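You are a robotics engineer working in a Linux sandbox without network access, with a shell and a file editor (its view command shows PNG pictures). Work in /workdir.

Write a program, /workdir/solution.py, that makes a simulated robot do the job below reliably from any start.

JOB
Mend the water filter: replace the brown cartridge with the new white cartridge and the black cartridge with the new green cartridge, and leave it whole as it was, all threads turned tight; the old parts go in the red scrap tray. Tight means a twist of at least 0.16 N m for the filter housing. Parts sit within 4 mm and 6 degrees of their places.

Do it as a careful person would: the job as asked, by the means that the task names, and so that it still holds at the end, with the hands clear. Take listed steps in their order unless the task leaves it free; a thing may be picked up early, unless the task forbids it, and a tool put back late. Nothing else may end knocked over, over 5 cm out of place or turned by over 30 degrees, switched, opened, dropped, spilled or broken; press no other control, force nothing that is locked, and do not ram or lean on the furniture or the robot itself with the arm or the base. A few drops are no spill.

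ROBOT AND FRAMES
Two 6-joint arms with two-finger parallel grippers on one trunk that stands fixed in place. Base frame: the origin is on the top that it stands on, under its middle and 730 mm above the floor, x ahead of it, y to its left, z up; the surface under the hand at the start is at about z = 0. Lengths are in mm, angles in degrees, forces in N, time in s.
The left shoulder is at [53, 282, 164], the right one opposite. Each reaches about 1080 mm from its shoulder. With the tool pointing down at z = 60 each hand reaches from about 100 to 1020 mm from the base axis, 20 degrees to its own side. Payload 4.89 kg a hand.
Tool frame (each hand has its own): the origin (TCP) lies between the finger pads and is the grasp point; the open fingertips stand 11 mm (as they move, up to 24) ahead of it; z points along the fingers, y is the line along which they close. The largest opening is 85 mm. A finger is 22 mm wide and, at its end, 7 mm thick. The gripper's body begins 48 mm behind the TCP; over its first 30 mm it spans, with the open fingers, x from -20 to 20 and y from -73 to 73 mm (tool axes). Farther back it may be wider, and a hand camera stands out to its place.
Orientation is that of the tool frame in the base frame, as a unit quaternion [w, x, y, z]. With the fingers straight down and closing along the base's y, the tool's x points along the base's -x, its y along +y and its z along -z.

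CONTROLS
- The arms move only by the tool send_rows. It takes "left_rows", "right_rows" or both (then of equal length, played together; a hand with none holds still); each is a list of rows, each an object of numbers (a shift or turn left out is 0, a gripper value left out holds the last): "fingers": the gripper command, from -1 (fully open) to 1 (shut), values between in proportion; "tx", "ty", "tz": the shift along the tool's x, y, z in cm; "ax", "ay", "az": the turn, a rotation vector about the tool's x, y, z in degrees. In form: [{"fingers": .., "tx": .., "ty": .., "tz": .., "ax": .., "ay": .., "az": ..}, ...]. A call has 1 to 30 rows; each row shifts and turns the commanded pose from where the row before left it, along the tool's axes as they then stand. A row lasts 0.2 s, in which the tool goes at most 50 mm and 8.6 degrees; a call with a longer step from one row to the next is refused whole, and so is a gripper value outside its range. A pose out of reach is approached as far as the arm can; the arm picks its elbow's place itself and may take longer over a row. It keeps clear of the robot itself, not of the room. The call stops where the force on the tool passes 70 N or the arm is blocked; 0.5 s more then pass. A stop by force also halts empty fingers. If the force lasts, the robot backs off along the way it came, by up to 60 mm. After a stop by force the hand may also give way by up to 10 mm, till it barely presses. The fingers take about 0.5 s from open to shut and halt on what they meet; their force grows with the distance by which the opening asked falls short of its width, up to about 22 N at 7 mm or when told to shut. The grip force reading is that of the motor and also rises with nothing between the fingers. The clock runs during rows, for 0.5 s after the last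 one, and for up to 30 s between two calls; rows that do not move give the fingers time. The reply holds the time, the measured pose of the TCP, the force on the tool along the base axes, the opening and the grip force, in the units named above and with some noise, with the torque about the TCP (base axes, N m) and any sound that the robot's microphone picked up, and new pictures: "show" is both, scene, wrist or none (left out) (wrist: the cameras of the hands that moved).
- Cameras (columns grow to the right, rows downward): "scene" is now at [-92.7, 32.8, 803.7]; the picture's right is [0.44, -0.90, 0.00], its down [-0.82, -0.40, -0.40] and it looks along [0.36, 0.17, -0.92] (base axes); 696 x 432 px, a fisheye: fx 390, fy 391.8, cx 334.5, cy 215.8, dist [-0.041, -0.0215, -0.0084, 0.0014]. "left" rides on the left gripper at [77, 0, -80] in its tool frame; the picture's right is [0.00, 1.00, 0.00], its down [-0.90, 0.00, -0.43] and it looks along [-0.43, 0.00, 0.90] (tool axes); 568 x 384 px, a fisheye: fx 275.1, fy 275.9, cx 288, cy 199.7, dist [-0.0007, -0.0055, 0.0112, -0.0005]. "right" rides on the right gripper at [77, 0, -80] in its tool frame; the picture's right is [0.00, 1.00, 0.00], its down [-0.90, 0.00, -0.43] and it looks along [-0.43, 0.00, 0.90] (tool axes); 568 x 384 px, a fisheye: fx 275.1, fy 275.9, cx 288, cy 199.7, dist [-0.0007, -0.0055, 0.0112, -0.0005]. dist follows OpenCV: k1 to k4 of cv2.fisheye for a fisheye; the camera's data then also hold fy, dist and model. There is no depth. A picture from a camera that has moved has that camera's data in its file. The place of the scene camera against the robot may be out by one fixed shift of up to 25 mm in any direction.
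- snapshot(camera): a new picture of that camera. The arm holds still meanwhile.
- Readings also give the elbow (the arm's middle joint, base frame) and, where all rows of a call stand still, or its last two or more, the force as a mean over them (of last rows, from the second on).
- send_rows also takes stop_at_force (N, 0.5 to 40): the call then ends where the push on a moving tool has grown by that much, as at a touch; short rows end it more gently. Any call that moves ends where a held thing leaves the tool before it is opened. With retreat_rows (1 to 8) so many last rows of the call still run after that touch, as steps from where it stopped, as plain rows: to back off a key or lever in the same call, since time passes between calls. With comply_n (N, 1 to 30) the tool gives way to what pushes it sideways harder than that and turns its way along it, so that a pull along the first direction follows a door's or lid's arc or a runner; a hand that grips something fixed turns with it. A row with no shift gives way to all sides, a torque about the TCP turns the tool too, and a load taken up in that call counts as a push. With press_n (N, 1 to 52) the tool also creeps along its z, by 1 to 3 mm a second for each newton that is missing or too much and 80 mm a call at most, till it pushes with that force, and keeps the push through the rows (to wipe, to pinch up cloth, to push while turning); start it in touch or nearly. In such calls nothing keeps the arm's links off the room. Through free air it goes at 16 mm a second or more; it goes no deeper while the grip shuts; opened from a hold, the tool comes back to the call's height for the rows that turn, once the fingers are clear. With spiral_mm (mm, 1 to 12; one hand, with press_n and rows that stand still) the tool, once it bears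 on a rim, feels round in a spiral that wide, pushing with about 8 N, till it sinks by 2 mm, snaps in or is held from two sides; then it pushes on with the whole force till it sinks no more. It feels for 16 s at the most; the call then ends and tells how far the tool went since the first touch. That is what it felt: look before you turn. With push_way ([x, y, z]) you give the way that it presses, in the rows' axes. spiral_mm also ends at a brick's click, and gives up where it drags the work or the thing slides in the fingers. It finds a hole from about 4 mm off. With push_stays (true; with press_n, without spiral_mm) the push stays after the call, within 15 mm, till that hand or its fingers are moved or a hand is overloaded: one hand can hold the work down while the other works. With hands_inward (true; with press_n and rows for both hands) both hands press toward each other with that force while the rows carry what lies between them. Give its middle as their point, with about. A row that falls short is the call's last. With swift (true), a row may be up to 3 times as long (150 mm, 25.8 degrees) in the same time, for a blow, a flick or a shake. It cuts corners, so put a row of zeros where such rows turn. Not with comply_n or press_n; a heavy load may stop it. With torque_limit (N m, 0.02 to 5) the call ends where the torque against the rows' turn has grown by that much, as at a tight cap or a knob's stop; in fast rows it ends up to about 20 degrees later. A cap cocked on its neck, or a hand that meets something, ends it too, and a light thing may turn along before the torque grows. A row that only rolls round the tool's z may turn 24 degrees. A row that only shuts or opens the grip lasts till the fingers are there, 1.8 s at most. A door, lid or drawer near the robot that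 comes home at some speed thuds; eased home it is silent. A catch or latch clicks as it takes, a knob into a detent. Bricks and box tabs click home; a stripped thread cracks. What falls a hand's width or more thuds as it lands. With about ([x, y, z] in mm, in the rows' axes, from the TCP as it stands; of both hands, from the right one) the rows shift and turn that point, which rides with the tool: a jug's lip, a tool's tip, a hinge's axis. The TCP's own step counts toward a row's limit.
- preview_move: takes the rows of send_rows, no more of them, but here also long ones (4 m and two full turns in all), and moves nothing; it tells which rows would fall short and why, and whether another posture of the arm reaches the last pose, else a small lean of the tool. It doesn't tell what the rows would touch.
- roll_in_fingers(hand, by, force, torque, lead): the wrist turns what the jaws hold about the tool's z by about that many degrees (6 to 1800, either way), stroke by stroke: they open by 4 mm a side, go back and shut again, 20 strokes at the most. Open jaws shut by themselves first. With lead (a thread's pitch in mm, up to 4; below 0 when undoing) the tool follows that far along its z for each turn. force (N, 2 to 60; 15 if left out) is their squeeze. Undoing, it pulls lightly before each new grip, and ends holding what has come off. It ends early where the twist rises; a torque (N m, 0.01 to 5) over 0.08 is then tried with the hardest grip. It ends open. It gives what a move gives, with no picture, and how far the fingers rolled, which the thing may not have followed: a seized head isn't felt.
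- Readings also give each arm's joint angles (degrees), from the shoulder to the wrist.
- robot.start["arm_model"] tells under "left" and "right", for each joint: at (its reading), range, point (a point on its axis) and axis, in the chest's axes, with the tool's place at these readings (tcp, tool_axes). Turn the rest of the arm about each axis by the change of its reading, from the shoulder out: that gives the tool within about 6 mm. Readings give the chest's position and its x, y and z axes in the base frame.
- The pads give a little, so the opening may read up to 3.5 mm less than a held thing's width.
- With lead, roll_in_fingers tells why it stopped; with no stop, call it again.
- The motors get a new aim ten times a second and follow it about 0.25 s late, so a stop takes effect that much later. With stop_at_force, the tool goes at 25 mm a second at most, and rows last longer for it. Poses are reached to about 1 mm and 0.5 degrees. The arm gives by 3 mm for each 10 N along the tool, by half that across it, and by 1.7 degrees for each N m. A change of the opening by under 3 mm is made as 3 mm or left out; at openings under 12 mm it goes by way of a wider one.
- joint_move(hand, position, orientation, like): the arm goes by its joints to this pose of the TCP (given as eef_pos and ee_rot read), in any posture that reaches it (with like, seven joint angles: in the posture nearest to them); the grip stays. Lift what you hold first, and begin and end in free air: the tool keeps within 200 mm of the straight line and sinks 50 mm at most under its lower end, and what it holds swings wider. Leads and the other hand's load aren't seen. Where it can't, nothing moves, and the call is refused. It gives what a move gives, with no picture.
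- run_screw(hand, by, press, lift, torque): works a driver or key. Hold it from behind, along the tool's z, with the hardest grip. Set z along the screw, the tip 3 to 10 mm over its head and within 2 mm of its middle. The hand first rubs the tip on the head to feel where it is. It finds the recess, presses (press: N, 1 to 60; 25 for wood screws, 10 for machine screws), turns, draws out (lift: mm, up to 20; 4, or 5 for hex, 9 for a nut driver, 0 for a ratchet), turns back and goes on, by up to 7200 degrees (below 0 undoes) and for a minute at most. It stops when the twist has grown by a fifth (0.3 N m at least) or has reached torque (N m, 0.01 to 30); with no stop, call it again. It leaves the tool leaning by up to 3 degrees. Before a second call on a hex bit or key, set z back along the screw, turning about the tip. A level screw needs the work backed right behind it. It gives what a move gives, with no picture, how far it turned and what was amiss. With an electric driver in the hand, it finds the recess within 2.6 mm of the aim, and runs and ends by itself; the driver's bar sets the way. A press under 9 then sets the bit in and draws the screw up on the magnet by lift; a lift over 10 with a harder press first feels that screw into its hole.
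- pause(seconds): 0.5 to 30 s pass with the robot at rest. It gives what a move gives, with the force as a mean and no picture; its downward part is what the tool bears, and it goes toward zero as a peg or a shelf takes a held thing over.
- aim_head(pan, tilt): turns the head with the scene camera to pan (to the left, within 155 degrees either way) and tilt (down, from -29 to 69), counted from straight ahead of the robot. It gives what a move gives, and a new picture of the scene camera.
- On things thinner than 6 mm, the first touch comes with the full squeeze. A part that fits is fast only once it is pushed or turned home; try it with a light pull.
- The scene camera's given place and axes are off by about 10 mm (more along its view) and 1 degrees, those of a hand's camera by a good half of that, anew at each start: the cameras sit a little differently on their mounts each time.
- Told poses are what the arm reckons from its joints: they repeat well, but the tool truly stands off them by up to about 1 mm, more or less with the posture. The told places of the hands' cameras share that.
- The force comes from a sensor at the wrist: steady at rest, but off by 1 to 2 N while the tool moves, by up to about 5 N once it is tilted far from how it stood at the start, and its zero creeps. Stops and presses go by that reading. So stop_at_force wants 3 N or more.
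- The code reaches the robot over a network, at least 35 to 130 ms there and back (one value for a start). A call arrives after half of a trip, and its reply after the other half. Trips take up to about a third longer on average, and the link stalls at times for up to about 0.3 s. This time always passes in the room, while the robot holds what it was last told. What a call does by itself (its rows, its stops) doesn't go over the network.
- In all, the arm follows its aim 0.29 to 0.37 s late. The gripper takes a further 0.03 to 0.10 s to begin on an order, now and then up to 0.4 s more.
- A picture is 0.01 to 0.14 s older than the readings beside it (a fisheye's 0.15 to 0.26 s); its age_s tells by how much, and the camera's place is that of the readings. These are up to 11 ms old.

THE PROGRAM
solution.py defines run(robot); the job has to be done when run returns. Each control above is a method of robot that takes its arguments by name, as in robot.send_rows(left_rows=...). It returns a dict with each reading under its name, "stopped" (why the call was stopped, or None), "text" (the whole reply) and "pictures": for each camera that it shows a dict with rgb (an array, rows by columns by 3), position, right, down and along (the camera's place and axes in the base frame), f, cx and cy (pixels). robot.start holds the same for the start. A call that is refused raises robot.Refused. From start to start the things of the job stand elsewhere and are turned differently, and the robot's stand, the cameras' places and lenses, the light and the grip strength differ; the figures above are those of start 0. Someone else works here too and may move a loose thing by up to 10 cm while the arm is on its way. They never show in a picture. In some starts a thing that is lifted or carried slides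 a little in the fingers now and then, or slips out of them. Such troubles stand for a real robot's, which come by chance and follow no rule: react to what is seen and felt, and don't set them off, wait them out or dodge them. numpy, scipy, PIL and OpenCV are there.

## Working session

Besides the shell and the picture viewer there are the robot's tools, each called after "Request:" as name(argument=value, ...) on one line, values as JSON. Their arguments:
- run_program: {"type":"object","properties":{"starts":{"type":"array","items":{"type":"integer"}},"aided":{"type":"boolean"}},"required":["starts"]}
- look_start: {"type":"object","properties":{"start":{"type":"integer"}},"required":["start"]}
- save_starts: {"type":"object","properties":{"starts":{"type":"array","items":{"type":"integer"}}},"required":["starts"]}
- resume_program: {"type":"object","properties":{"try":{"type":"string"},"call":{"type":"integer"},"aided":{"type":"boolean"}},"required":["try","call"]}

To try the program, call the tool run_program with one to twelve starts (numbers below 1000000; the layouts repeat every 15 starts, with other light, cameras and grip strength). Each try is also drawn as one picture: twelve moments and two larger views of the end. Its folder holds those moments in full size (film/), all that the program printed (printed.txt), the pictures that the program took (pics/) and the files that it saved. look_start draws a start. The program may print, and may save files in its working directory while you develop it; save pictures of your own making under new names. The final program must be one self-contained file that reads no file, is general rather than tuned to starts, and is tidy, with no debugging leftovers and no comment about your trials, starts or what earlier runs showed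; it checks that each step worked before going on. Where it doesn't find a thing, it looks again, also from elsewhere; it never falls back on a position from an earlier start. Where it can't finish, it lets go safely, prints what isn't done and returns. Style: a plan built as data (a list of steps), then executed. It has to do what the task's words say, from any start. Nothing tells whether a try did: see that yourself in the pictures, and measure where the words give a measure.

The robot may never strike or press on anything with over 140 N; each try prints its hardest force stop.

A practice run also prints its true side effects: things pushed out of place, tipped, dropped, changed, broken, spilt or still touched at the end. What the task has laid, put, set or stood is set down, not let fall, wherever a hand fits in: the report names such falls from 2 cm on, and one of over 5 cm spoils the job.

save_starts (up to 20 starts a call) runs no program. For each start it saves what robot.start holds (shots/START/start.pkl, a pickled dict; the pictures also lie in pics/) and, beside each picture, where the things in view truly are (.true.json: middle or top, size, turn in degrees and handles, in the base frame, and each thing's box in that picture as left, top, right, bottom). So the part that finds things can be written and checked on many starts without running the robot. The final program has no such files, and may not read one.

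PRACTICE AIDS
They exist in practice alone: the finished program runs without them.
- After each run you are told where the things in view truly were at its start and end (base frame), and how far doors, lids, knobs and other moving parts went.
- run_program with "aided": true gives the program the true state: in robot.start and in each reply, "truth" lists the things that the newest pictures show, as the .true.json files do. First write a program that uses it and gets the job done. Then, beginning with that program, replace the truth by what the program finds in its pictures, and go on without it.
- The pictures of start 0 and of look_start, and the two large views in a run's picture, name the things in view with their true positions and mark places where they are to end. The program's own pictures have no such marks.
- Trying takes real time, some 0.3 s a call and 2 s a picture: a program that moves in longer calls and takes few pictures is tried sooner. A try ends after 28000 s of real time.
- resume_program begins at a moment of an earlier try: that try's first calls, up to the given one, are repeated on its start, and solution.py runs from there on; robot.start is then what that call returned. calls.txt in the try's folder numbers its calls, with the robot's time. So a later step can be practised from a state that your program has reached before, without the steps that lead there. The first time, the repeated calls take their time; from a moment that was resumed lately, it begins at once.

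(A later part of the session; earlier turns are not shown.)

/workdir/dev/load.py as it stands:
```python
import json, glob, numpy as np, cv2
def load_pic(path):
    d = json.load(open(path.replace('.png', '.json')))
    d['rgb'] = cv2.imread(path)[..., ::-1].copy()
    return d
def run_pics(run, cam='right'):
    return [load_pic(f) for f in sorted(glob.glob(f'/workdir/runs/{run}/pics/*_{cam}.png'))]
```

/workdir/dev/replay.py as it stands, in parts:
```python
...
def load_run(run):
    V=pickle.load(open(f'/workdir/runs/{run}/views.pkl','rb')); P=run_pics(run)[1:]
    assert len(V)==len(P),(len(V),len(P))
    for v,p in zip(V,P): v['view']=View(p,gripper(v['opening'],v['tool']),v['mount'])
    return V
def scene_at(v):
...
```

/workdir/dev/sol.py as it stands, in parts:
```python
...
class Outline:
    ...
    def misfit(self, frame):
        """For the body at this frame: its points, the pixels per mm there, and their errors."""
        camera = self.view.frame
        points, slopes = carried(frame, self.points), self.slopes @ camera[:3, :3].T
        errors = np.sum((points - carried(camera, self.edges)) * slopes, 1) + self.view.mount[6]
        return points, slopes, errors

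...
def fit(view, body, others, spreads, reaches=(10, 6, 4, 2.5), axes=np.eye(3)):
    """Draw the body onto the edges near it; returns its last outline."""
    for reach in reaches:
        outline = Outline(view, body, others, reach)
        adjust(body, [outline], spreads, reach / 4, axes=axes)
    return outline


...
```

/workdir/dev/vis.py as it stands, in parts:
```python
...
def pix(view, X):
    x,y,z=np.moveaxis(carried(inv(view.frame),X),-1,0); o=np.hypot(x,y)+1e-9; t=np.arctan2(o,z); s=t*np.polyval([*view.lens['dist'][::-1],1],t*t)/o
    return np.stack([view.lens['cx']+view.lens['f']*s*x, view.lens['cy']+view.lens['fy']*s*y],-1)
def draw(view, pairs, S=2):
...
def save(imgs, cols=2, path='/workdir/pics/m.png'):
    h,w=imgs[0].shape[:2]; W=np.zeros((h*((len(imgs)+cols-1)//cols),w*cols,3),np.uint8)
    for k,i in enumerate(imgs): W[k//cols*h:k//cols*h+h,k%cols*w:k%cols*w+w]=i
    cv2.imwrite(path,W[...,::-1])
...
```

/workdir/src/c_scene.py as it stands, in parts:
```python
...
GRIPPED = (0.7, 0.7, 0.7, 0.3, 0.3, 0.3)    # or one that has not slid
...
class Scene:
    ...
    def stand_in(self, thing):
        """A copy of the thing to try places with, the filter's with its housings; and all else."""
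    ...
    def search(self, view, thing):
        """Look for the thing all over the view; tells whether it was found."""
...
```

Request:
run_program(starts=[30,31,35,36,38,39,40,42,43], aided=true)

```text
start 30: the program ran to its end; ended at 699 s after 401 calls; force stops 0; side effects: none; picture: runs/018_start30/film.png
truly, at the start (base frame, mm): white cartridge middle [592.0, -331.0, 60.0], turned -174.0 degrees; green cartridge middle [461.0, -173.0, 60.0], turned -120.0 degrees; pink cartridge middle [475.0, 125.0, 96.0], turned 90.0 degrees; filter housing middle [475.0, -55.0, 111.0], turned 90.0 degrees; filter housing middle [475.0, 35.0, 111.0], turned 90.0 degrees; filter housing middle [475.0, 125.0, 111.0], turned 90.0 degrees; brown cartridge middle [475.0, -55.0, 96.0], turned 90.0 degrees; black cartridge middle [475.0, 35.0, 96.0], turned 90.0 degrees; purifier scrap top [475.0, 370.0, 16.0], turned 90.0 degrees; red scrap tray middle [475.0, 370.0, 30.0], turned 90.0 degrees; water filter base middle [475.0, 56.0, 75.0], turned 90.0 degrees; grey board middle [475.0, 55.0, 10.0], turned 90.0 degrees; filter leaflet middle [192.0, 130.0, 133.0], turned 88.0 degrees
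truly, at the end (base frame, mm): white cartridge middle [474.0, -57.0, 96.0], turned 171.0 degrees; green cartridge middle [473.0, 33.0, 96.0], turned -75.0 degrees; pink cartridge middle [475.0, 124.0, 96.0], turned 90.0 degrees; filter housing middle [473.0, -56.0, 111.0], turned -146.0 degrees; filter housing middle [474.0, 34.0, 111.0], turned -149.0 degrees; filter housing middle [475.0, 124.0, 111.0], turned 90.0 degrees; brown cartridge middle [434.0, 355.0, 64.0], turned 93.0 degrees; black cartridge middle [542.0, 329.0, 64.0], turned 165.0 degrees; purifier scrap top [475.0, 370.0, 16.0], turned 90.0 degrees; water filter base middle [474.0, 55.0, 75.0], turned 90.0 degrees; filter leaflet middle [192.0, 130.0, 133.0], turned 88.0 degrees; grey board middle [475.0, 55.0, 10.0], turned 90.0 degrees
Trying again: the black cartridge does not stand where it was put
The filter is mended.

start 31: the program ran to its end; ended at 620 s after 371 calls; force stops 0; side effects: none; picture: runs/018_start31/film.png
truly, at the start (base frame, mm): white cartridge middle [510.0, -181.0, 60.0], turned -112.0 degrees; green cartridge middle [445.0, -237.0, 60.0], turned 92.0 degrees; pink cartridge middle [475.0, 125.0, 96.0], turned 90.0 degrees; filter housing middle [475.0, -55.0, 111.0], turned 90.0 degrees; filter housing middle [475.0, 35.0, 111.0], turned 90.0 degrees; filter housing middle [475.0, 125.0, 111.0], turned 90.0 degrees; brown cartridge middle [475.0, -55.0, 96.0], turned 90.0 degrees; black cartridge middle [475.0, 35.0, 96.0], turned 90.0 degrees; purifier scrap top [475.0, 370.0, 16.0], turned 90.0 degrees; red scrap tray middle [475.0, 370.0, 30.0], turned 90.0 degrees; water filter base middle [475.0, 56.0, 75.0], turned 90.0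 degrees; grey board middle [475.0, 55.0, 10.0], turned 90.0 degrees
truly, at the end (base frame, mm): white cartridge middle [473.0, -57.0, 96.0], turned -112.0 degrees; green cartridge middle [474.0, 33.0, 96.0], turned 47.0 degrees; pink cartridge middle [475.0, 124.0, 96.0], turned 90.0 degrees; filter housing middle [474.0, -56.0, 111.0], turned -165.0 degrees; filter housing middle [474.0, 34.0, 111.0], turned -148.0 degrees; filter housing middle [474.0, 124.0, 111.0], turned 90.0 degrees; brown cartridge middle [437.0, 356.0, 64.0], turned 150.0 degrees; black cartridge middle [518.0, 328.0, 64.0], turned 165.0 degrees; purifier scrap top [475.0, 370.0, 16.0], turned 90.0 degrees; water filter base middle [474.0, 55.0, 75.0], turned 90.0 degrees; grey board middle [475.0, 55.0, 10.0], turned 90.0 degrees; filter leaflet middle [197.0, -82.0, 133.0], turned 90.0 degrees
The filter is mended.

start 35: the program ran to its end; ended at 635 s after 371 calls; force stops 0; side effects: none; picture: runs/018_start35/film.png
truly, at the start (base frame, mm): white cartridge middle [593.0, -82.0, 60.0], turned 15.0 degrees; green cartridge middle [485.0, -206.0, 60.0], turned -151.0 degrees; pink cartridge middle [475.0, 125.0, 96.0], turned 90.0 degrees; filter housing middle [475.0, -55.0, 111.0], turned 90.0 degrees; filter housing middle [475.0, 35.0, 111.0], turned 90.0 degrees; filter housing middle [475.0, 125.0, 111.0], turned 90.0 degrees; brown cartridge middle [475.0, -55.0, 96.0], turned 90.0 degrees; black cartridge middle [475.0, 35.0, 96.0], turned 90.0 degrees; purifier scrap top [475.0, 370.0, 16.0], turned 90.0 degrees; red scrap tray middle [475.0, 370.0, 30.0], turned 90.0 degrees; water filter base middle [475.0, 56.0, 75.0], turned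 90.0 degrees; grey board middle [475.0, 55.0, 10.0], turned 90.0 degrees
truly, at the end (base frame, mm): white cartridge middle [474.0, -56.0, 96.0], turned 45.0 degrees; green cartridge middle [474.0, 33.0, 96.0], turned 163.0 degrees; pink cartridge middle [475.0, 124.0, 96.0], turned 90.0 degrees; filter housing middle [474.0, -56.0, 111.0], turned -145.0 degrees; filter housing middle [474.0, 34.0, 111.0], turned -143.0 degrees; filter housing middle [475.0, 124.0, 111.0], turned 90.0 degrees; brown cartridge middle [436.0, 353.0, 64.0], turned -14.0 degrees; black cartridge middle [517.0, 327.0, 64.0], turned 165.0 degrees; purifier scrap top [475.0, 370.0, 16.0], turned 90.0 degrees; water filter base middle [475.0, 55.0, 75.0], turned 90.0 degrees; filter leaflet middle [178.0, 17.0, 133.0], turned 86.0 degrees; grey board middle [475.0, 55.0, 10.0], turned 90.0 degrees
The filter is mended.

start 36: the program ran to its end; ended at 658 s after 383 calls; force stops 0; side effects: none; picture: runs/018_start36/film.png
truly, at the start (base frame, mm): white cartridge middle [516.0, -449.0, 60.0], turned -37.0 degrees; green cartridge middle [612.0, -255.0, 60.0], turned -143.0 degrees; pink cartridge middle [475.0, 25.0, 96.0], turned 90.0 degrees; filter housing middle [475.0, -155.0, 111.0], turned 90.0 degrees; filter housing middle [475.0, -65.0, 111.0], turned 90.0 degrees; filter housing middle [475.0, 25.0, 111.0], turned 90.0 degrees; brown cartridge middle [475.0, -155.0, 96.0], turned 90.0 degrees; black cartridge middle [475.0, -65.0, 96.0], turned 90.0 degrees; purifier scrap top [475.0, 270.0, 16.0], turned 90.0 degrees; red scrap tray middle [475.0, 270.0, 30.0], turned 90.0 degrees; filter leaflet middle [175.0, -78.0, 133.0], turned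 87.0 degrees; water filter base middle [475.0, -44.0, 75.0], turned 90.0 degrees; grey board middle [475.0, -45.0, 10.0], turned 90.0 degrees
truly, at the end (base frame, mm): white cartridge middle [472.0, -156.0, 96.0], turned -37.0 degrees; green cartridge middle [474.0, -66.0, 96.0], turned 172.0 degrees; pink cartridge middle [474.0, 24.0, 96.0], turned 89.0 degrees; filter housing middle [472.0, -156.0, 111.0], turned -145.0 degrees; filter housing middle [473.0, -66.0, 111.0], turned -158.0 degrees; filter housing middle [474.0, 24.0, 111.0], turned 89.0 degrees; brown cartridge middle [438.0, 257.0, 64.0], turned 105.0 degrees; black cartridge middle [518.0, 230.0, 64.0], turned 165.0 degrees; purifier scrap top [475.0, 270.0, 16.0], turned 90.0 degrees; water filter base middle [473.0, -44.0, 75.0], turned 89.0 degrees; grey board middle [475.0, -45.0, 10.0], turned 90.0 degrees; filter leaflet middle [166.0, -70.0, 133.0], turned 85.0 degrees; red scrap tray middle [475.0, 270.0, 30.0], turned 90.0 degrees
The filter is mended.

start 38: the program ran to its end; ended at 659 s after 372 calls; force stops 0; side effects: none; picture: runs/018_start38/film.png
truly, at the start (base frame, mm): white cartridge middle [579.0, -297.0, 60.0], turned -145.0 degrees; green cartridge middle [571.0, -33.0, 60.0], turned -9.0 degrees; pink cartridge middle [475.0, 25.0, 96.0], turned 90.0 degrees; filter housing middle [475.0, -155.0, 111.0], turned 90.0 degrees; filter housing middle [475.0, -65.0, 111.0], turned 90.0 degrees; filter housing middle [475.0, 25.0, 111.0], turned 90.0 degrees; brown cartridge middle [475.0, -155.0, 96.0], turned 90.0 degrees; black cartridge middle [475.0, -65.0, 96.0], turned 90.0 degrees; purifier scrap top [475.0, 270.0, 16.0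], turned 90.0 degrees; red scrap tray middle [475.0, 270.0, 30.0], turned 90.0 degrees; water filter base middle [475.0, -44.0, 75.0], turned 90.0 degrees; grey board middle [475.0, -45.0, 10.0], turned 90.0 degrees
truly, at the end (base frame, mm): white cartridge middle [472.0, -156.0, 96.0], turned -10.0 degrees; green cartridge middle [474.0, -66.0, 96.0], turned -9.0 degrees; pink cartridge middle [474.0, 24.0, 96.0], turned 90.0 degrees; filter housing middle [473.0, -156.0, 111.0], turned -159.0 degrees; filter housing middle [473.0, -66.0, 111.0], turned -159.0 degrees; filter housing middle [474.0, 24.0, 111.0], turned 90.0 degrees; brown cartridge middle [487.0, 256.0, 64.0], turned 89.0 degrees; black cartridge middle [407.0, 313.0, 64.0], turned 89.0 degrees; purifier scrap top [475.0, 270.0, 16.0], turned 90.0 degrees; water filter base middle [474.0, -44.0, 75.0], turned 90.0 degrees; filter leaflet middle [187.0, -36.0, 133.0], turned 91.0 degrees; grey board middle [475.0, -45.0, 10.0], turned 90.0 degrees; red scrap tray middle [475.0, 270.0, 30.0], turned 90.0 degrees
The filter is mended.

start 39: the program ran to its end; ended at 643 s after 378 calls; force stops 0; side effects: none; picture: runs/018_start39/film.png
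truly, at the start (base frame, mm): white cartridge middle [534.0, -398.0, 60.0], turned -76.0 degrees; green cartridge middle [573.0, -114.0, 60.0], turned 133.0 degrees; pink cartridge middle [475.0, 75.0, 96.0], turned 90.0 degrees; filter housing middle [475.0, -105.0, 111.0], turned 90.0 degrees; filter housing middle [475.0, -15.0, 111.0], turned 90.0 degrees; filter housing middle [475.0, 75.0, 111.0], turned 90.0 degrees; brown cartridge middle [475.0, -105.0, 96.0], turned 90.0 degrees; black cartridge middle [475.0, -15.0, 96.0], turned 90.0 degrees; purifier scrap top [475.0, 320.0, 16.0], turned 90.0 degrees; filter leaflet middle [174.0, 107.0, 133.0], turned 92.0 degrees; water filter base middle [475.0, 6.0, 75.0], turned 90.0 degrees; grey board middle [475.0, 5.0, 10.0], turned 90.0 degrees; red scrap tray middle [475.0, 320.0, 30.0], turned 90.0 degrees
truly, at the end (base frame, mm): white cartridge middle [474.0, -107.0, 96.0], turned -76.0 degrees; green cartridge middle [474.0, -17.0, 96.0], turned 87.0 degrees; pink cartridge middle [475.0, 73.0, 96.0], turned 90.0 degrees; filter housing middle [474.0, -107.0, 111.0], turned -148.0 degrees; filter housing middle [475.0, -17.0, 111.0], turned -145.0 degrees; filter housing middle [475.0, 73.0, 111.0], turned 90.0 degrees; brown cartridge middle [487.0, 305.0, 64.0], turned 89.0 degrees; black cartridge middle [408.0, 363.0, 64.0], turned 150.0 degrees; purifier scrap top [475.0, 320.0, 16.0], turned 90.0 degrees; water filter base middle [475.0, 5.0, 75.0], turned 90.0 degrees; filter leaflet middle [175.0, 107.0, 133.0], turned 92.0 degrees; grey board middle [475.0, 5.0, 10.0], turned 90.0 degrees; red scrap tray middle [475.0, 320.0, 30.0], turned 90.0 degrees
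The filter is mended.

start 40: the program ran to its end; ended at 645 s after 368 calls; force stops 0; side effects: none; picture: runs/018_start40/film.png
truly, at the start (base frame, mm): white cartridge middle [435.0, -245.0, 60.0], turned 93.0 degrees; green cartridge middle [438.0, -183.0, 60.0], turned -15.0 degrees; pink cartridge middle [475.0, 125.0, 96.0], turned 90.0 degrees; filter housing middle [475.0, -55.0, 111.0], turned 90.0 degrees; filter housing middle [475.0, 35.0, 111.0], turned 90.0 degrees; filter housing middle [475.0, 125.0, 111.0], turned 90.0 degrees; brown cartridge middle [475.0, -55.0, 96.0], turned 90.0 degrees; black cartridge middle [475.0, 35.0, 96.0], turned 90.0 degrees; purifier scrap top [475.0, 370.0, 16.0], turned 90.0 degrees; red scrap tray middle [475.0, 370.0, 30.0], turned 90.0 degrees; water filter base middle [475.0, 56.0, 75.0], turned 90.0 degrees; grey board middle [475.0, 55.0, 10.0], turned 90.0 degrees; filter leaflet middle [174.0, -16.0, 133.0], turned 85.0 degrees
truly, at the end (base frame, mm): white cartridge middle [474.0, -57.0, 96.0], turned 93.0 degrees; green cartridge middle [474.0, 34.0, 96.0], turned -60.0 degrees; pink cartridge middle [475.0, 123.0, 96.0], turned 90.0 degrees; filter housing middle [474.0, -56.0, 111.0], turned -144.0 degrees; filter housing middle [474.0, 34.0, 111.0], turned -145.0 degrees; filter housing middle [475.0, 124.0, 111.0], turned 90.0 degrees; brown cartridge middle [434.0, 355.0, 64.0], turned 91.0 degrees; black cartridge middle [541.0, 326.0, 64.0], turned 165.0 degrees; purifier scrap top [475.0, 370.0, 16.0], turned 90.0 degrees; water filter base middle [475.0, 55.0, 75.0], turned 90.0 degrees; filter leaflet middle [180.0, -17.0, 133.0], turned 86.0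 degrees; grey board middle [475.0, 55.0, 10.0], turned 90.0 degrees
The filter is mended.

start 42: the program ran to its end; ended at 607 s after 376 calls; force stops 0; side effects: none; picture: runs/018_start42/film.png
truly, at the start (base frame, mm): white cartridge middle [514.0, -208.0, 60.0], turned 58.0 degrees; green cartridge middle [379.0, 93.0, 60.0], turned -61.0 degrees; pink cartridge middle [475.0, 125.0, 96.0], turned 90.0 degrees; filter housing middle [475.0, -55.0, 111.0], turned 90.0 degrees; filter housing middle [475.0, 35.0, 111.0], turned 90.0 degrees; filter housing middle [475.0, 125.0, 111.0], turned 90.0 degrees; brown cartridge middle [475.0, -55.0, 96.0], turned 90.0 degrees; black cartridge middle [475.0, 35.0, 96.0], turned 90.0 degrees; purifier scrap top [475.0, 370.0, 16.0], turned 90.0 degrees; red scrap tray middle [475.0, 370.0, 30.0], turned 90.0 degrees; water filter base middle [475.0, 56.0, 75.0], turned 90.0 degrees; filter leaflet middle [184.0, -51.0, 133.0], turned 94.0 degrees; grey board middle [475.0, 55.0, 10.0], turned 90.0 degrees
truly, at the end (base frame, mm): white cartridge middle [473.0, -57.0, 96.0], turned 13.0 degrees; green cartridge middle [474.0, 33.0, 96.0], turned -92.0 degrees; pink cartridge middle [474.0, 123.0, 96.0], turned 90.0 degrees; filter housing middle [473.0, -56.0, 111.0], turned -145.0 degrees; filter housing middle [474.0, 34.0, 111.0], turned -144.0 degrees; filter housing middle [474.0, 124.0, 111.0], turned 90.0 degrees; brown cartridge middle [437.0, 355.0, 64.0], turned 150.0 degrees; black cartridge middle [518.0, 326.0, 64.0], turned 164.0 degrees; purifier scrap top [475.0, 370.0, 16.0], turned 90.0 degrees; water filter base middle [474.0, 55.0, 75.0], turned 90.0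 degrees; filter leaflet middle [184.0, -51.0, 133.0], turned 94.0 degrees; grey board middle [475.0, 55.0, 10.0], turned 90.0 degrees
The filter is mended.

start 43: the program ran to its end; ended at 647 s after 375 calls; force stops 0; side effects: none; picture: runs/018_start43/film.png
truly, at the start (base frame, mm): white cartridge middle [501.0, -241.0, 60.0], turned -36.0 degrees; green cartridge middle [591.0, -228.0, 60.0], turned 135.0 degrees; pink cartridge middle [475.0, 125.0, 96.0], turned 90.0 degrees; filter housing middle [475.0, -55.0, 111.0], turned 90.0 degrees; filter housing middle [475.0, 35.0, 111.0], turned 90.0 degrees; filter housing middle [475.0, 125.0, 111.0], turned 90.0 degrees; brown cartridge middle [475.0, -55.0, 96.0], turned 90.0 degrees; black cartridge middle [475.0, 35.0, 96.0], turned 90.0 degrees; purifier scrap top [475.0, 370.0, 16.0], turned 90.0 degrees; red scrap tray middle [475.0, 370.0, 30.0], turned 90.0 degrees; water filter base middle [475.0, 56.0, 75.0], turned 90.0 degrees; grey board middle [475.0, 55.0, 10.0], turned 90.0 degrees
truly, at the end (base frame, mm): white cartridge middle [474.0, -56.0, 96.0], turned -66.0 degrees; green cartridge middle [475.0, 32.0, 96.0], turned 89.0 degrees; pink cartridge middle [476.0, 123.0, 96.0], turned 90.0 degrees; filter housing middle [475.0, -57.0, 111.0], turned -147.0 degrees; filter housing middle [475.0, 33.0, 111.0], turned -148.0 degrees; filter housing middle [475.0, 123.0, 111.0], turned 90.0 degrees; brown cartridge middle [434.0, 356.0, 64.0], turned 91.0 degrees; black cartridge middle [543.0, 328.0, 64.0], turned 165.0 degrees; purifier scrap top [475.0, 370.0, 16.0], turned 90.0 degrees; water filter base middle [475.0, 55.0, 75.0], turned 90.0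 degrees; filter leaflet middle [178.0, 4.0, 133.0], turned 89.0 degrees; grey board middle [475.0, 55.0, 10.0], turned 90.0 degrees
The filter is mended.
```

```bash
cd /workdir/runs && grep -n "!!" 018_*/log.txt | cut -c1-200; grep -n -A45 "===== put the black" 018_start30/log.txt | cut -c1-200 | tail -32
```

```text
353-    > t431.4 picture [ 473.6   34.3  126.9 -255.3   15.2]
354-    track filter True n152 s0.80 [473.   34.6  12. ] d [-0.5  0.2  0. ] err [-1.6 -0.4] tilt 0 yaw 90.0 yaw -1.3
355-    confirm black cartridge True n58 s0.78 [472.8  35.   95.6] d [-0.4  0.1  0.6] err [-2.2  1.  -0.4] tilt 0 lean 0.0 rise 0.1
356-  GRIP black cartridge 38
357-    > t434.7 1  [ 472.9   35.3  127.4 -255.2   15.2] F [ 1.3  0.4 -1.4] T -0.010 w 38.0  
358-  LIFT black cartridge
359-    > t436.8 7  [ 472.9   35.2  176.7 -255.3   15.2] F [ 0.9  0.3 -2.5] T -0.010 w 38.0  
360-    > t438.0 picture [ 472.9   35.2  176.6 -255.3   15.2]
361-    track_held black cartridge None n81 s0.40 (still n67 s0.32) [472.7  34.9 144.8] d [0. 0. 0.] err [-0.3  1.9 -0.2] tilt 0 lean 0.1 rise 0.1
362-  SET_DOWN black cartridge Goal
363-    TRAVEL [539.6 326.5 123.3 180.   15.2]
364-      > t441.2 6  [ 576.5   78.6  171.3 -244.    15.2] F [ 0.3  0.9 -1.4] T 0.000 w 38.0  
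365-      > t444.1 10  [ 576.8  267.9  150.2 -195.1   15.3] F [ 0.6 -1.  -1.6] T 0.050 w 38.0  
366-      > t445.6 4  [ 540.3  326.7  143.4 -180.2   15.3] F [ 0.7 -1.2 -1.9] T 0.060 w 38.0  
367-      > t447.2 2 {'stop_at_force': 4.0} [ 540.5  326.5  123.7 -180.    15.3] F [ 0.7 -0.3 -1.1] T 0.030 w 38.0  
368-    > t448.3 picture [ 540.5  326.5  124.  -180.    15.3]
369-    track_held black cartridge None n97 s0.34 (still n94 s0.43) [540.8 326.3  92.2] d [0. 0. 0.] err [-1.2 -0.7  0.2] tilt 0 lean 0.0 rise 0.1
370-    > t453.4 8 {'stop_at_force': 4.0} [ 539.5  326.   100.2 -180.    15.3] F [-0.1 -0.8 -0.7] T 0.050 w 38.0  
371-    > t455.9 12 {'stop_at_force': 4.0} [ 539.7  326.2   95.2 -180.    15.3] F [ 0.7 -1.1 -0.5] T 0.050 w 38.0 stopped in row 9 : touch 
372-    RELEASE
373-      > t457.1 1  [ 539.7  326.2   95.2 -180.    15.3] F [ 0.6 -1.2 -1.1] T 0.050 w 58.0  
374-    > t458.8 5  [ 539.6  326.   150.  -180.    15.3] F [ 0.8 -1.  -1.1] T 0.030 w 58.0  
375-  > t459.9 picture [ 539.6  326.   149.8 -180.    15.3]
376-  track black cartridge False n111 s0.49 [539.9 326.3  63.5] d [0. 0. 0.] err [-2.1  0.3 -0.5] tilt 0 lean 0.0 rise 0.1
377-  search View black cartridge -> False cpu 1.6
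378-  confirm black cartridge False n111 s0.49 [539.9 326.3  63.5] d [0. 0. 0.] err [-2.1  0.3 -0.5] tilt 0 lean 0.0 rise 0.1
379-  BACK_OFF
380-    RELEASE
381-      > t463.0 1  [ 539.6  326.   149.8 -180.    15.3] F [ 0.8 -1.  -1. ] T 0.040 w 77.9  
382-    > t464.8 5  [ 539.5  326.3  204.8 -180.    15.3] F [ 0.4 -0.6 -1.1] T 0.020 w 77.9  
383-  FIND black cartridge
384-    > t465.9 picture [ 539.5  326.3  205.1 -180.    15.3]
```

```bash
cd /workdir/runs && grep -h "track_held" 018_*/log.txt | awk '{print}' | python3 -c "
import sys,re,numpy as np
for l in sys.stdin:
    m=re.search(r'd \[(.*?)\]',l); d=np.array(m.group(1).split(),float)
    e=re.search(r'err \[(.*?)\]',l); e=np.array(e.group(1).split(),float) if e else np.zeros(3)
    if abs(d).max()>0.05 or abs(e[:2]).max()>2.0 or abs(e[2])>3: print(l.strip()[:200])
"; grep -h "search" 018_*/log.txt | awk '{print $2,$3,$4,$5,$6}' | sort | uniq -c | sort -rn | head -30
```

```text
track_held housing 1 None n85 s0.83 (still n88 s0.31) [476.5 -57.2 244.4] d [0. 0. 0.] err [-0.5 -2.2 -0.6] tilt 1 lean 0.3 rise 9.2
     20 View leaflet -> True cpu
      9 View white cartridge -> True
      9 View scrap tray -> True
      9 View green cartridge -> True
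      9 View filter -> True cpu
      9 View board -> True cpu
      3 View black cartridge -> False
      2 View leaflet -> False cpu
      1 View housing 2 -> False
      1 View black cartridge -> True
```

```bash
cd /workdir/runs && sed -n 383,425p 018_start30/log.txt | cut -c1-190; grep -n "search View housing 2\|search View leaflet -> False" 018_*/log.txt; grep -h "confirm black\|track black\|track_held black" 018_*/log.txt | cut -c1-110 | awk '{print $1,$2,$4,$5,$6,$7,$8,$9}' | column -c 200
```

```text
  FIND black cartridge
    > t465.9 picture [ 539.5  326.3  205.1 -180.    15.3]
    search View black cartridge -> False cpu 1.6
    TRAVEL [430. -60. 430.   0.   5.]
      > t469.1 4  [ 554.7  268.3  238.6 -207.2   13.7] F [ 0.9  0.1 -1.1] T -0.010 w 77.9  
      > t473.0 16  [553.7  17.6 385.2  36.    7.1] F [-0.3  1.  -1.5] T 0.020 w 77.9  
      > t474.7 5  [428.5 -60.  429.8  -0.3   4.8] F [ 1.   0.6 -0.6] T -0.010 w 77.9  
      > t475.7 1 {'stop_at_force': 4.0} [428.7 -59.9 429.7  -0.2   4.9] F [ 1.2  0.3 -0.9] T -0.010 w 77.9  
    > t476.8 picture [428.7 -59.9 429.7  -0.2   4.8]
    search View black cartridge -> True cpu 0.5
  best_grasp black cartridge Goal -> ([544.  324.8  95.    0.  -15. ], 38) cpu 0.8
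  APPROACH black cartridge [544.  324.8  95.    0.  -15. ] 38
    > t479.3 1  [428.7 -59.9 429.7  -0.2   4.8] F [ 1.3  0.3 -0.9] T 0.000 w 58.0  
    TRAVEL [544.  324.8 150.    0.  -15. ]
      > t482.9 14  [544.  325.  179.5  -0.4 -15.1] F [ 0.2 -1.1 -1.1] T 0.070 w 58.0  
      > t484.8 3 {'stop_at_force': 4.0} [544.3 324.8 149.9  -0.4 -15.1] F [ 0.3 -0.2  0. ] T 0.030 w 58.0  
    > t485.9 picture [544.3 324.8 150.2  -0.4 -15.1]
    track brown cartridge True n46 s0.76 [435.5 358.1  63.5] d [2.5 3.4 0. ] err [ 1.5  3.1 -0.5] tilt 0 lean 0.0 rise -32.0
    track black cartridge True n136 s0.68 [542.2 327.4  63.5] d [-1.8  2.6  0. ] err [ 0.2  1.4 -0.5] tilt 0 lean 0.0 rise -32.0
    confirm black cartridge True n136 s0.69 [542.2 327.5  63.5] d [0. 0. 0.] err [ 0.2  1.5 -0.5] tilt 0 lean 0.0 rise -32.0
    > t491.0 10 {'stop_at_force': 4.0} [542.7 327.2  94.8  -0.4 -14.9] F [ 0.9 -0.3 -0.6] T 0.030 w 58.0  
    > t492.2 picture [542.7 327.2  95.   -0.4 -14.9]
    track scrap tray True n69 s0.86 [475.8 372.6  12. ] d [2.1 3.  0. ] err [0.8 2.6] tilt 0 yaw -0.7
    confirm black cartridge True n138 s0.73 [543.  327.5  63.5] d [0.8 0.1 0. ] err [ 1.   1.5 -0.5] tilt 0 lean 0.0 rise -32.0
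  GRIP black cartridge 38
    > t495.1 1  [543.3 327.3  95.5  -0.4 -15.1] F [ 0.1  0.1 -0.6] T 0.010 w 38.0  
  LIFT black cartridge
    > t496.7 4  [543.4 326.9 122.8  -0.4 -15.1] F [ 0.7 -0.4 -2.1] T 0.020 w 38.0  
    > t497.8 picture [543.4 327.  122.8  -0.4 -15.1]
    track_held black cartridge None n111 s0.30 (still n100 s0.26) [543.1 327.2  90.8] d [0. 0. 0.] err [ 1.1  0.2 -0.2] tilt 0 lean 0.0 rise -32.0
  SET_DOWN black cartridge Goal
    TRAVEL [542.5 329.4 123.5   0.  -15.1]
      > t500.0 1 {'stop_at_force': 4.0} [542.7 329.3 123.8  -0.4 -15.1] F [ 0.3 -0.5 -2. ] T 0.020 w 38.0  
    > t501.1 picture [542.8 329.3 123.7  -0.4 -15.1]
    track_held black cartridge None n109 s0.34 (still n102 s0.38) [542.5 329.5  91.7] d [0. 0. 0.] err [ 1.5  0.5 -0.3] tilt 0 lean 0.0 rise -32.0
    > t505.4 8 {'stop_at_force': 4.0} [543.2 329.3 100.4  -0.4 -15.1] F [ 0.7 -0.8 -0.7] T 0.040 w 38.0  
    > t507.7 12 {'stop_at_force': 4.0} [543.  329.4  95.4  -0.4 -15.1] F [ 0.7 -0.8  0.4] T 0.040 w 38.0 stopped in row 9 : touch 
    RELEASE
      > t508.9 1  [543.  329.4  95.4  -0.4 -15.1] F [ 0.3 -0.6 -0.2] T 0.040 w 58.0  
    > t510.6 5  [542.9 329.2 150.5  -0.4 -15.1] F [ 0.5 -0.1 -0.8] T 0.000 w 58.0  
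  > t511.7 picture [543.  329.3 150.5  -0.4 -15.1]
  confirm black cartridge True n135 s0.72 [541.9 330.3  63.5] d [-0.3  0.5  0. ] err [-0.1  1.3 -0.5] tilt 0 lean 0.0 rise -32.0
===== fit the green cartridge t 511.7 cpu 31
018_start35/log.txt:361:    search View housing 2 -> False cpu 2.2
018_start36/log.txt:7:  search View leaflet -> False cpu 0.2
018_start36/log.txt:11:  search View leaflet -> False cpu 0.2bash: column: command not found
```

```bash
cd /workdir/dev && cat replay.py vis.py t_sup.py; cd ../runs; for f in 018_*/log.txt; do echo $f $(grep -h "confirm black\|track_held black" $f | grep -o " s[01]\.[0-9]*" | tr -d '\n'); done; sed -n 355,364p 018_start35/log.txt | cut -c1-200
```

```text
from vis import *
import pickle
def load_run(run):
    V=pickle.load(open(f'/workdir/runs/{run}/views.pkl','rb')); P=run_pics(run)[1:]
    assert len(V)==len(P),(len(V),len(P))
    for v,p in zip(V,P): v['view']=View(p,gripper(v['opening'],v['tool']),v['mount'])
    return V
def scene_at(v):
    sc=Scene(); sc.mount=v['mount']; sc.spreads=RESTING
    for c in ('brown','white','black','green'): sc.cartridges[c]=cartridge(c)
    for t in [sc.board,sc.leaflet,sc.tray,sc.filter]+sc.pieces:
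        if t.name in v['things']:
            t.frame,s,r=v['things'][t.name]; t.frame=t.frame.copy(); t.lost=False
            if isinstance(t,Piece): t.socket,t.rise=s,r
    return sc
import sys, time, json; sys.path.insert(0,'/workdir/dev')
from sol import *
from load import *
np.set_printoptions(suppress=True, precision=2, linewidth=200)
NOMINAL=rigid((77,0,-80)); a=np.radians(25.44); NOMINAL[:3,:3]=np.array([[0,1,0],[-np.cos(a),0,-np.sin(a)],[-np.sin(a),0,np.cos(a)]]).T
def mkview(p, mount, opening=85):
    v=View(p,None,mount); v.hand=gripper(opening, v.told@inv(NOMINAL)); return v
def pix(view, X):
    x,y,z=np.moveaxis(carried(inv(view.frame),X),-1,0); o=np.hypot(x,y)+1e-9; t=np.arctan2(o,z); s=t*np.polyval([*view.lens['dist'][::-1],1],t*t)/o
    return np.stack([view.lens['cx']+view.lens['f']*s*x, view.lens['cy']+view.lens['fy']*s*y],-1)
def draw(view, pairs, S=2):
    img=cv2.resize(view.lens['rgb'],None,fx=S,fy=S,interpolation=cv2.INTER_CUBIC)
    for body, others in pairs:
        o=Outline(view,body,others,2.5)
        for part in body.tinted():
            f=body.frame@part.frame; P,O,sh=part.outline(carried(inv(f),[view.eye]),6)
            for u in pix(view,carried(f,P[sh])): cv2.circle(img,tuple(((u+.5)*S-.5).round().astype(int).clip(-999,9999).tolist()),0,(255,0,255),-1)
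        if len(o.points):
            e=o.misfit(body.frame)[2]
            for u,ee in zip(pix(view,carried(view.frame,o.edges)),e): cv2.circle(img,tuple(((u+.5)*S-.5).round().astype(int).tolist()),1,(0,255,0) if abs(ee)<1.3 else (255,0,0),-1)
    return img
def save(imgs, cols=2, path='/workdir/pics/m.png'):
    h,w=imgs[0].shape[:2]; W=np.zeros((h*((len(imgs)+cols-1)//cols),w*cols,3),np.uint8)
    for k,i in enumerate(imgs): W[k//cols*h:k//cols*h+h,k%cols*w:k%cols*w+w]=i
    cv2.imwrite(path,W[...,::-1])
def yaw(f): return np.degrees(np.arctan2(f[1,0],f[0,0]))
"""support and error of pieces in close views of aided runs"""
from replay import *
import collections
R=collections.defaultdict(list)
for run in sys.argv[1:] or ('013_start1','014_start2','014_start3','014_start7','016_start2','016_start3','016_start6'):
    for v in load_run(run):
        if 'board' not in v['things'] or not v['truth']: continue
        sc=scene_at(v)
        for p in sc.pieces:
            if p.frame is None or p.name==v['held'] or norm(p.middle-v['view'].eye)>260: continue
            n='filter housing' if p in sc.housings else p.name
            T=[t for t in v['truth'] if t['name']==n and norm(p.middle-t['centre'])<5]
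            if not T: continue
            if p not in sc.housings and any(norm((h.middle-p.middle)[:2])<30 for h in sc.housings): continue
            b,o=sc.stand_in(p); O=fit(v['view'],b,o,RESTING if p.socket is None else (3,3,4,0,0,0))
            if O.share_in_view<0.5: continue
            e=b.middle-T[0]['centre']
            R[(n.split()[0],'sock' if p.socket is not None else 'free')].append((O.support(b.frame),O.expected,norm(e[:2]),abs(e[2])))
        v['view'].layers={}
for k in sorted(R):
    a=np.array(R[k]); print(k,len(a),'support min/5/50',np.percentile(a[:,0],[0,5,50]),'n min/50',np.percentile(a[:,1],[0,50]),'xy 50/95/max',np.percentile(a[:,2],[50,95,100]),'z 95/max',np.percentile(a[:,3],[95,100]))
018_start30/log.txt s0.76 s0.78 s0.40 s0.32 s0.34 s0.43 s0.49 s0.69 s0.73 s0.30 s0.26 s0.34 s0.38 s0.72
018_start31/log.txt s0.73 s0.85 s0.43 s0.40 s0.33 s0.46 s0.62
018_start35/log.txt s0.73 s0.75 s0.32 s0.42 s0.24 s0.52 s0.55
018_start36/log.txt s0.77 s0.83 s0.46 s0.51 s0.38 s0.46 s0.73
018_start38/log.txt s0.86 s0.89 s0.77 s0.45 s0.79 s0.53 s0.65
018_start39/log.txt s0.74 s0.87 s0.40 s0.21 s0.16 s0.31 s0.66
018_start40/log.txt s0.79 s0.86 s0.43 s0.47 s0.39 s0.31 s0.62
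018_start42/log.txt s0.73 s0.80 s0.44 s0.47 s0.21 s0.45 s0.59
018_start43/log.txt s0.73 s0.85 s0.46 s0.22 s0.26 s0.31 s0.53
    > t425.5 1  [ 473.9   35.1  127.8 -254.8   29.5] F [0.7 0.4 3.6] T -0.070 w 38.1  
  LIFT black cartridge
    > t427.6 7  [ 474.7   34.4  176.2 -254.8   29.5] F [ 1.7  0.5 -0.3] T -0.090 w 38.1  
    > t428.7 picture [ 474.6   34.4  176.  -254.8   29.5]
    track_held black cartridge None n73 s0.32 (still n40 s0.42) [474.3  33.7 143.5] d [0. 0. 0.] err [-0.7 -0.3 -0.5] tilt 0 lean 0.2 rise -0.2
    track housing 2 False n24 s0.76 [ 400.3 -286.7   75. ] d [0. 0. 0.] err [-0.7 -0.7  0. ] tilt 0 lean 0.0 rise -36.0
    search View housing 2 -> False cpu 2.2
  SET_DOWN black cartridge Goal
    TRAVEL [516.6 327.  124.  180.   29.5]
      > t433.2 1  [ 472.5   34.4  184.  -254.8   30. ] F [ 2.   0.1 -0.9] T -0.110 w 38.1  
```

```bash
cd /workdir/dev && cat > t_blk.py <<'EOF'
from replay import *
imgs=[]
for run,ts in (('018_start30',(438.0,448.3,459.9)),('018_start43',None)):
    V=load_run(run)
    if ts is None:
        k=[i for i,v in enumerate(V) if v['held']=='black cartridge']; sel=[V[i] for i in (k[0],k[1],k[1]+1)]
    else: sel=[min(V,key=lambda v:abs(v['t']-t)) for t in ts]
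    for v in sel:
        sc=scene_at(v); p=sc.cartridges['black']
        im=draw(v['view'],[sc.stand_in(p)],3); u=pix(v['view'],p.middle)*3
        x,y=int(np.clip(u[0]-270,0,im.shape[1]-540)),int(np.clip(u[1]-300,0,im.shape[0]-560))
        imgs.append(im[y:y+560,x:x+540])
save(imgs,3)
EOF
python3 t_blk.py
```

```text
(no output)
```

View /workdir/pics/m.png

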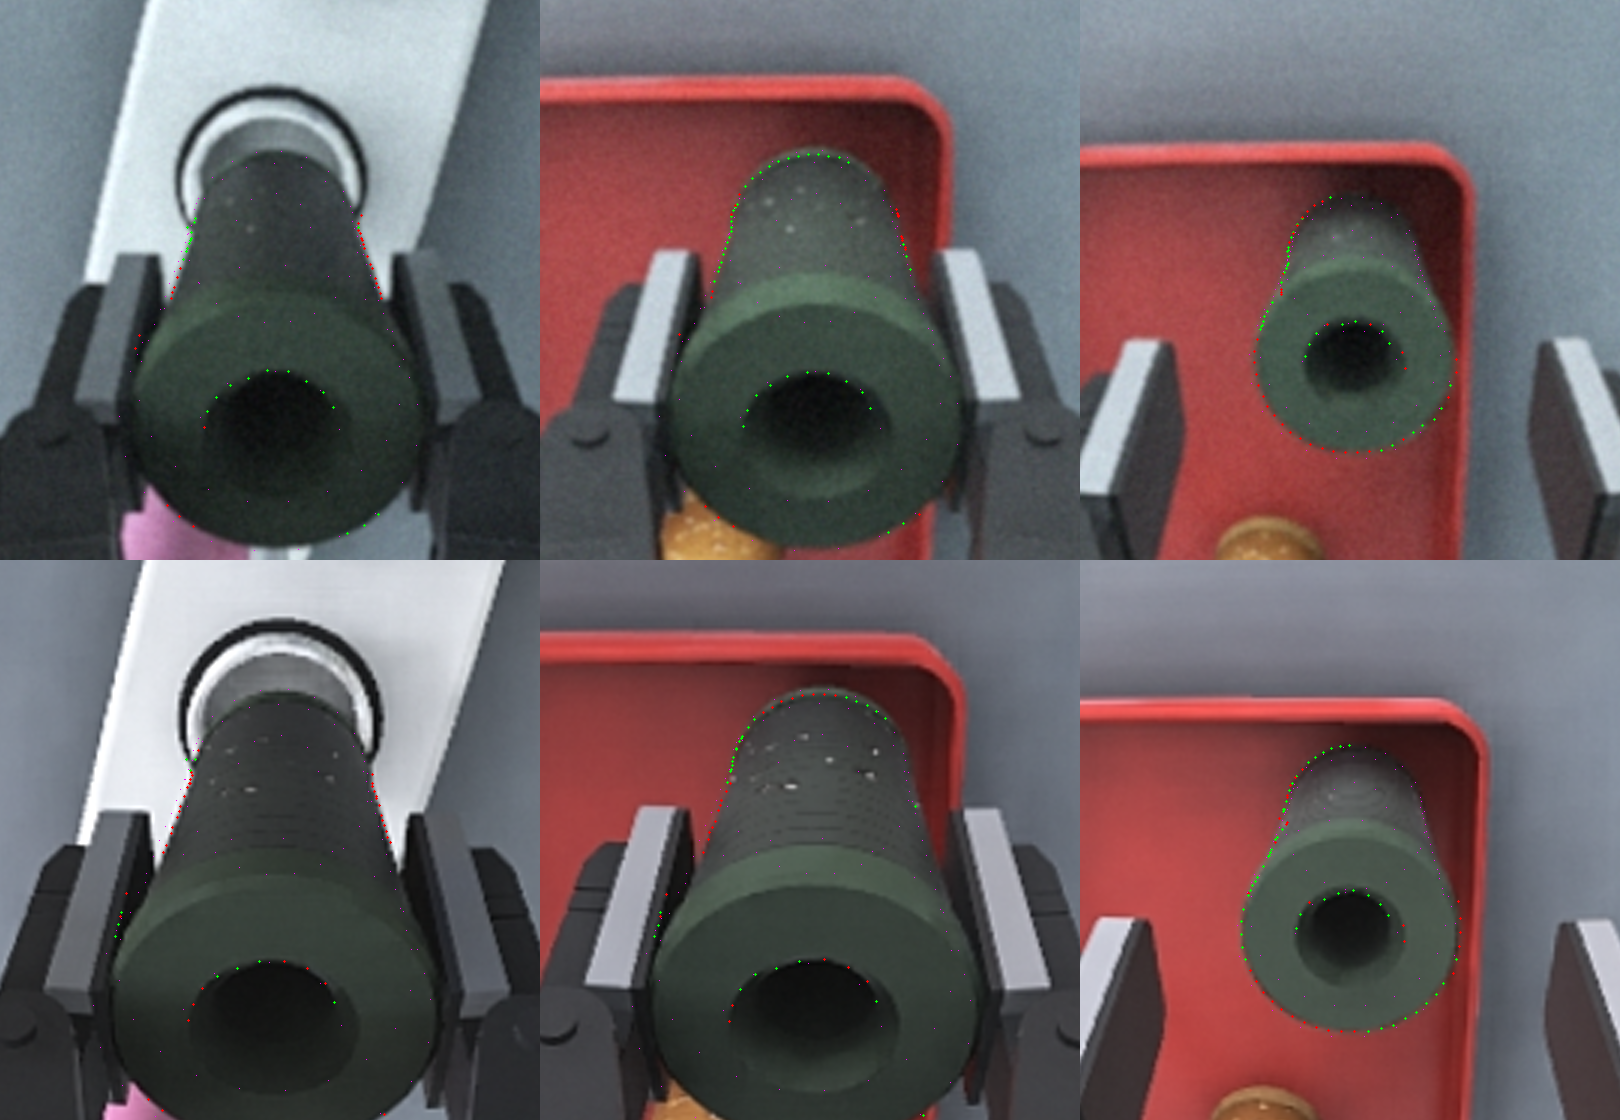

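```bash
cd /workdir/dev && cat > t_res.py <<'EOF'
"""signed edge residuals (px, mm) per part and colour in close views"""
from replay import *
import collections, glob, os
R=collections.defaultdict(list)
for run in sorted(os.path.basename(p) for p in glob.glob('/workdir/runs/018_*')):
    for v in load_run(run):
        if 'board' not in v['things'] or not v['truth']: continue
        sc=scene_at(v)
        for p in sc.pieces:
            if p.frame is None or norm(p.middle-v['view'].eye)>200: continue
            if p not in sc.housings and any(norm((h.middle-p.middle)[:2])<30 for h in sc.housings): continue
            b,o=sc.stand_in(p); O=fit(v['view'],b,o,GRIPPED if p.name==v['held'] else (3,3,1,0,0,0),(4,4))
            if O.share_in_view<0.3: continue
            pts,sl,e=O.misfit(b.frame); z=O.points[:,2]; r=np.hypot(*O.points[:,:2].T)
            kind=np.where(r<12,'bore',np.where(z<17 if p in sc.housings else z<11.5,'low',np.where(z>(107.5 if p in sc.housings else 83.5),'top','mid')))
            for k in set(kind):
                if (kind==k).sum()>5: R[(p.name.split()[0],'held' if p.name==v['held'] else 'free',k)].append((np.median(e[kind==k]),np.median(e[kind==k]/norm(sl[kind==k],axis=1)),v['mount'][6],(kind==k).sum()))
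        v['view'].layers={}
for k in sorted(R):
    a=np.array(R[k]); print(*k,len(a),'px 10/50/90',np.percentile(a[:,0],[10,50,90]),'mm',np.percentile(a[:,1],[10,50,90]),'bias',np.percentile(a[:,2],[10,50,90]),'n',np.median(a[:,3]))
EOF
python3 t_res.py
```

```text
black free bore 25 px 10/50/90 [-0.6  -0.11  1.24] mm [-0.24 -0.03  0.65] bias [-0.43 -0.35 -0.28] n 11.0
black free low 10 px 10/50/90 [-0.46 -0.26 -0.16] mm [-0.38 -0.21 -0.13] bias [-0.41 -0.32 -0.28] n 28.0
black free mid 24 px 10/50/90 [-0.68 -0.17  0.03] mm [-0.42 -0.11  0.01] bias [-0.43 -0.35 -0.27] n 19.5
black free top 26 px 10/50/90 [-0.07  0.05  0.12] mm [-0.04  0.02  0.06] bias [-0.43 -0.35 -0.28] n 36.0
black held bore 18 px 10/50/90 [-0.66 -0.24 -0.02] mm [-0.22 -0.08 -0.01] bias [-0.42 -0.35 -0.28] n 11.0
black held low 19 px 10/50/90 [-0.9  -0.14  0.1 ] mm [-0.57 -0.09  0.06] bias [-0.42 -0.35 -0.28] n 27.0
black held mid 20 px 10/50/90 [-0.26 -0.03  0.12] mm [-0.14 -0.01  0.07] bias [-0.41 -0.35 -0.28] n 24.0
black held top 18 px 10/50/90 [-0.22 -0.01  0.06] mm [-0.08 -0.    0.02] bias [-0.42 -0.35 -0.28] n 14.0
brown free bore 25 px 10/50/90 [-0.21  0.08  1.29] mm [-0.09  0.02  0.5 ] bias [-0.43 -0.36 -0.28] n 11.0
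brown free low 22 px 10/50/90 [-0.8  -0.29  0.46] mm [-0.59 -0.22  0.29] bias [-0.41 -0.32 -0.27] n 20.5
brown free mid 32 px 10/50/90 [-0.22 -0.08  0.11] mm [-0.13 -0.04  0.07] bias [-0.41 -0.36 -0.28] n 39.5
brown free top 34 px 10/50/90 [-0.09  0.03  0.15] mm [-0.03  0.02  0.06] bias [-0.41 -0.35 -0.28] n 43.0
brown held bore 12 px 10/50/90 [-0.56 -0.28 -0.09] mm [-0.18 -0.1  -0.03] bias [-0.44 -0.36 -0.28] n 11.0
brown held low 18 px 10/50/90 [-0.26 -0.09  0.02] mm [-0.17 -0.05  0.01] bias [-0.42 -0.35 -0.28] n 36.0
brown held mid 18 px 10/50/90 [-0.21 -0.08  0.21] mm [-0.1  -0.04  0.1 ] bias [-0.42 -0.35 -0.28] n 41.0
brown held top 17 px 10/50/90 [-0.31 -0.07  0.05] mm [-0.14 -0.03  0.02] bias [-0.42 -0.35 -0.28] n 15.0
green free bore 37 px 10/50/90 [-0.38  0.13  0.52] mm [-0.16  0.07  0.26] bias [-0.41 -0.35 -0.27] n 11.0
green free low 38 px 10/50/90 [-0.66 -0.06  0.22] mm [-0.51 -0.04  0.15] bias [-0.41 -0.35 -0.27] n 34.5
green free mid 37 px 10/50/90 [-0.27 -0.16 -0.09] mm [-0.15 -0.09 -0.05] bias [-0.41 -0.35 -0.27] n 41.0
green free top 38 px 10/50/90 [-0.02  0.07  0.34] mm [-0.01  0.04  0.13] bias [-0.41 -0.35 -0.27] n 43.0
green held bore 18 px 10/50/90 [-0.4  -0.17  0.14] mm [-0.14 -0.06  0.05] bias [-0.42 -0.35 -0.28] n 11.0
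green held low 18 px 10/50/90 [-0.11  0.07  0.16] mm [-0.07  0.04  0.1 ] bias [-0.42 -0.35 -0.28] n 35.5
green held mid 18 px 10/50/90 [-0.28 -0.19 -0.06] mm [-0.15 -0.09 -0.03] bias [-0.42 -0.35 -0.28] n 35.0
green held top 12 px 10/50/90 [-0.2  -0.14  0.08] mm [-0.08 -0.06  0.03] bias [-0.44 -0.36 -0.27] n 13.5
housing free low 359 px 10/50/90 [-0.4  -0.03  0.43] mm [-0.32 -0.02  0.3 ] bias [-0.44 -0.35 -0.27] n 36.0
housing free mid 348 px 10/50/90 [-0.15  0.02  0.16] mm [-0.06  0.01  0.08] bias [-0.44 -0.35 -0.27] n 40.0
housing free top 327 px 10/50/90 [-0.28  0.09  0.48] mm [-0.13  0.05  0.19] bias [-0.44 -0.35 -0.27] n 27.0
housing held low 90 px 10/50/90 [-0.21 -0.09  0.05] mm [-0.17 -0.08  0.04] bias [-0.44 -0.35 -0.27] n 41.0
housing held mid 90 px 10/50/90 [-0.13  0.08  0.24] mm [-0.06  0.04  0.11] bias [-0.44 -0.35 -0.27] n 18.0
housing held top 90 px 10/50/90 [0.06 0.31 0.71] mm [0.03 0.14 0.33] bias [-0.44 -0.35 -0.27] n 22.0
white free bore 20 px 10/50/90 [-0.05  0.54  1.17] mm [-0.02  0.25  0.62] bias [-0.41 -0.36 -0.28] n 11.0
white free low 23 px 10/50/90 [-0.4  -0.03  0.16] mm [-0.3  -0.03  0.12] bias [-0.41 -0.35 -0.27] n 34.0
white free mid 23 px 10/50/90 [-0.44 -0.28 -0.16] mm [-0.27 -0.15 -0.09] bias [-0.41 -0.35 -0.27] n 37.0
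white free top 22 px 10/50/90 [-0.06  0.08  0.34] mm [-0.03  0.04  0.13] bias [-0.41 -0.36 -0.27] n 40.5
white held bore 10 px 10/50/90 [-0.24  0.02  0.2 ] mm [-0.08  0.01  0.06] bias [-0.41 -0.36 -0.28] n 11.0
white held low 9 px 10/50/90 [-0.2  -0.02  0.04] mm [-0.12 -0.01  0.03] bias [-0.42 -0.35 -0.28] n 36.0
white held mid 10 px 10/50/90 [-0.44 -0.33 -0.24] mm [-0.22 -0.17 -0.12] bias [-0.41 -0.36 -0.28] n 28.0
white held top 7 px 10/50/90 [-0.31 -0.15  0.39] mm [-0.12 -0.06  0.13] bias [-0.42 -0.39 -0.29] n 11.0
```

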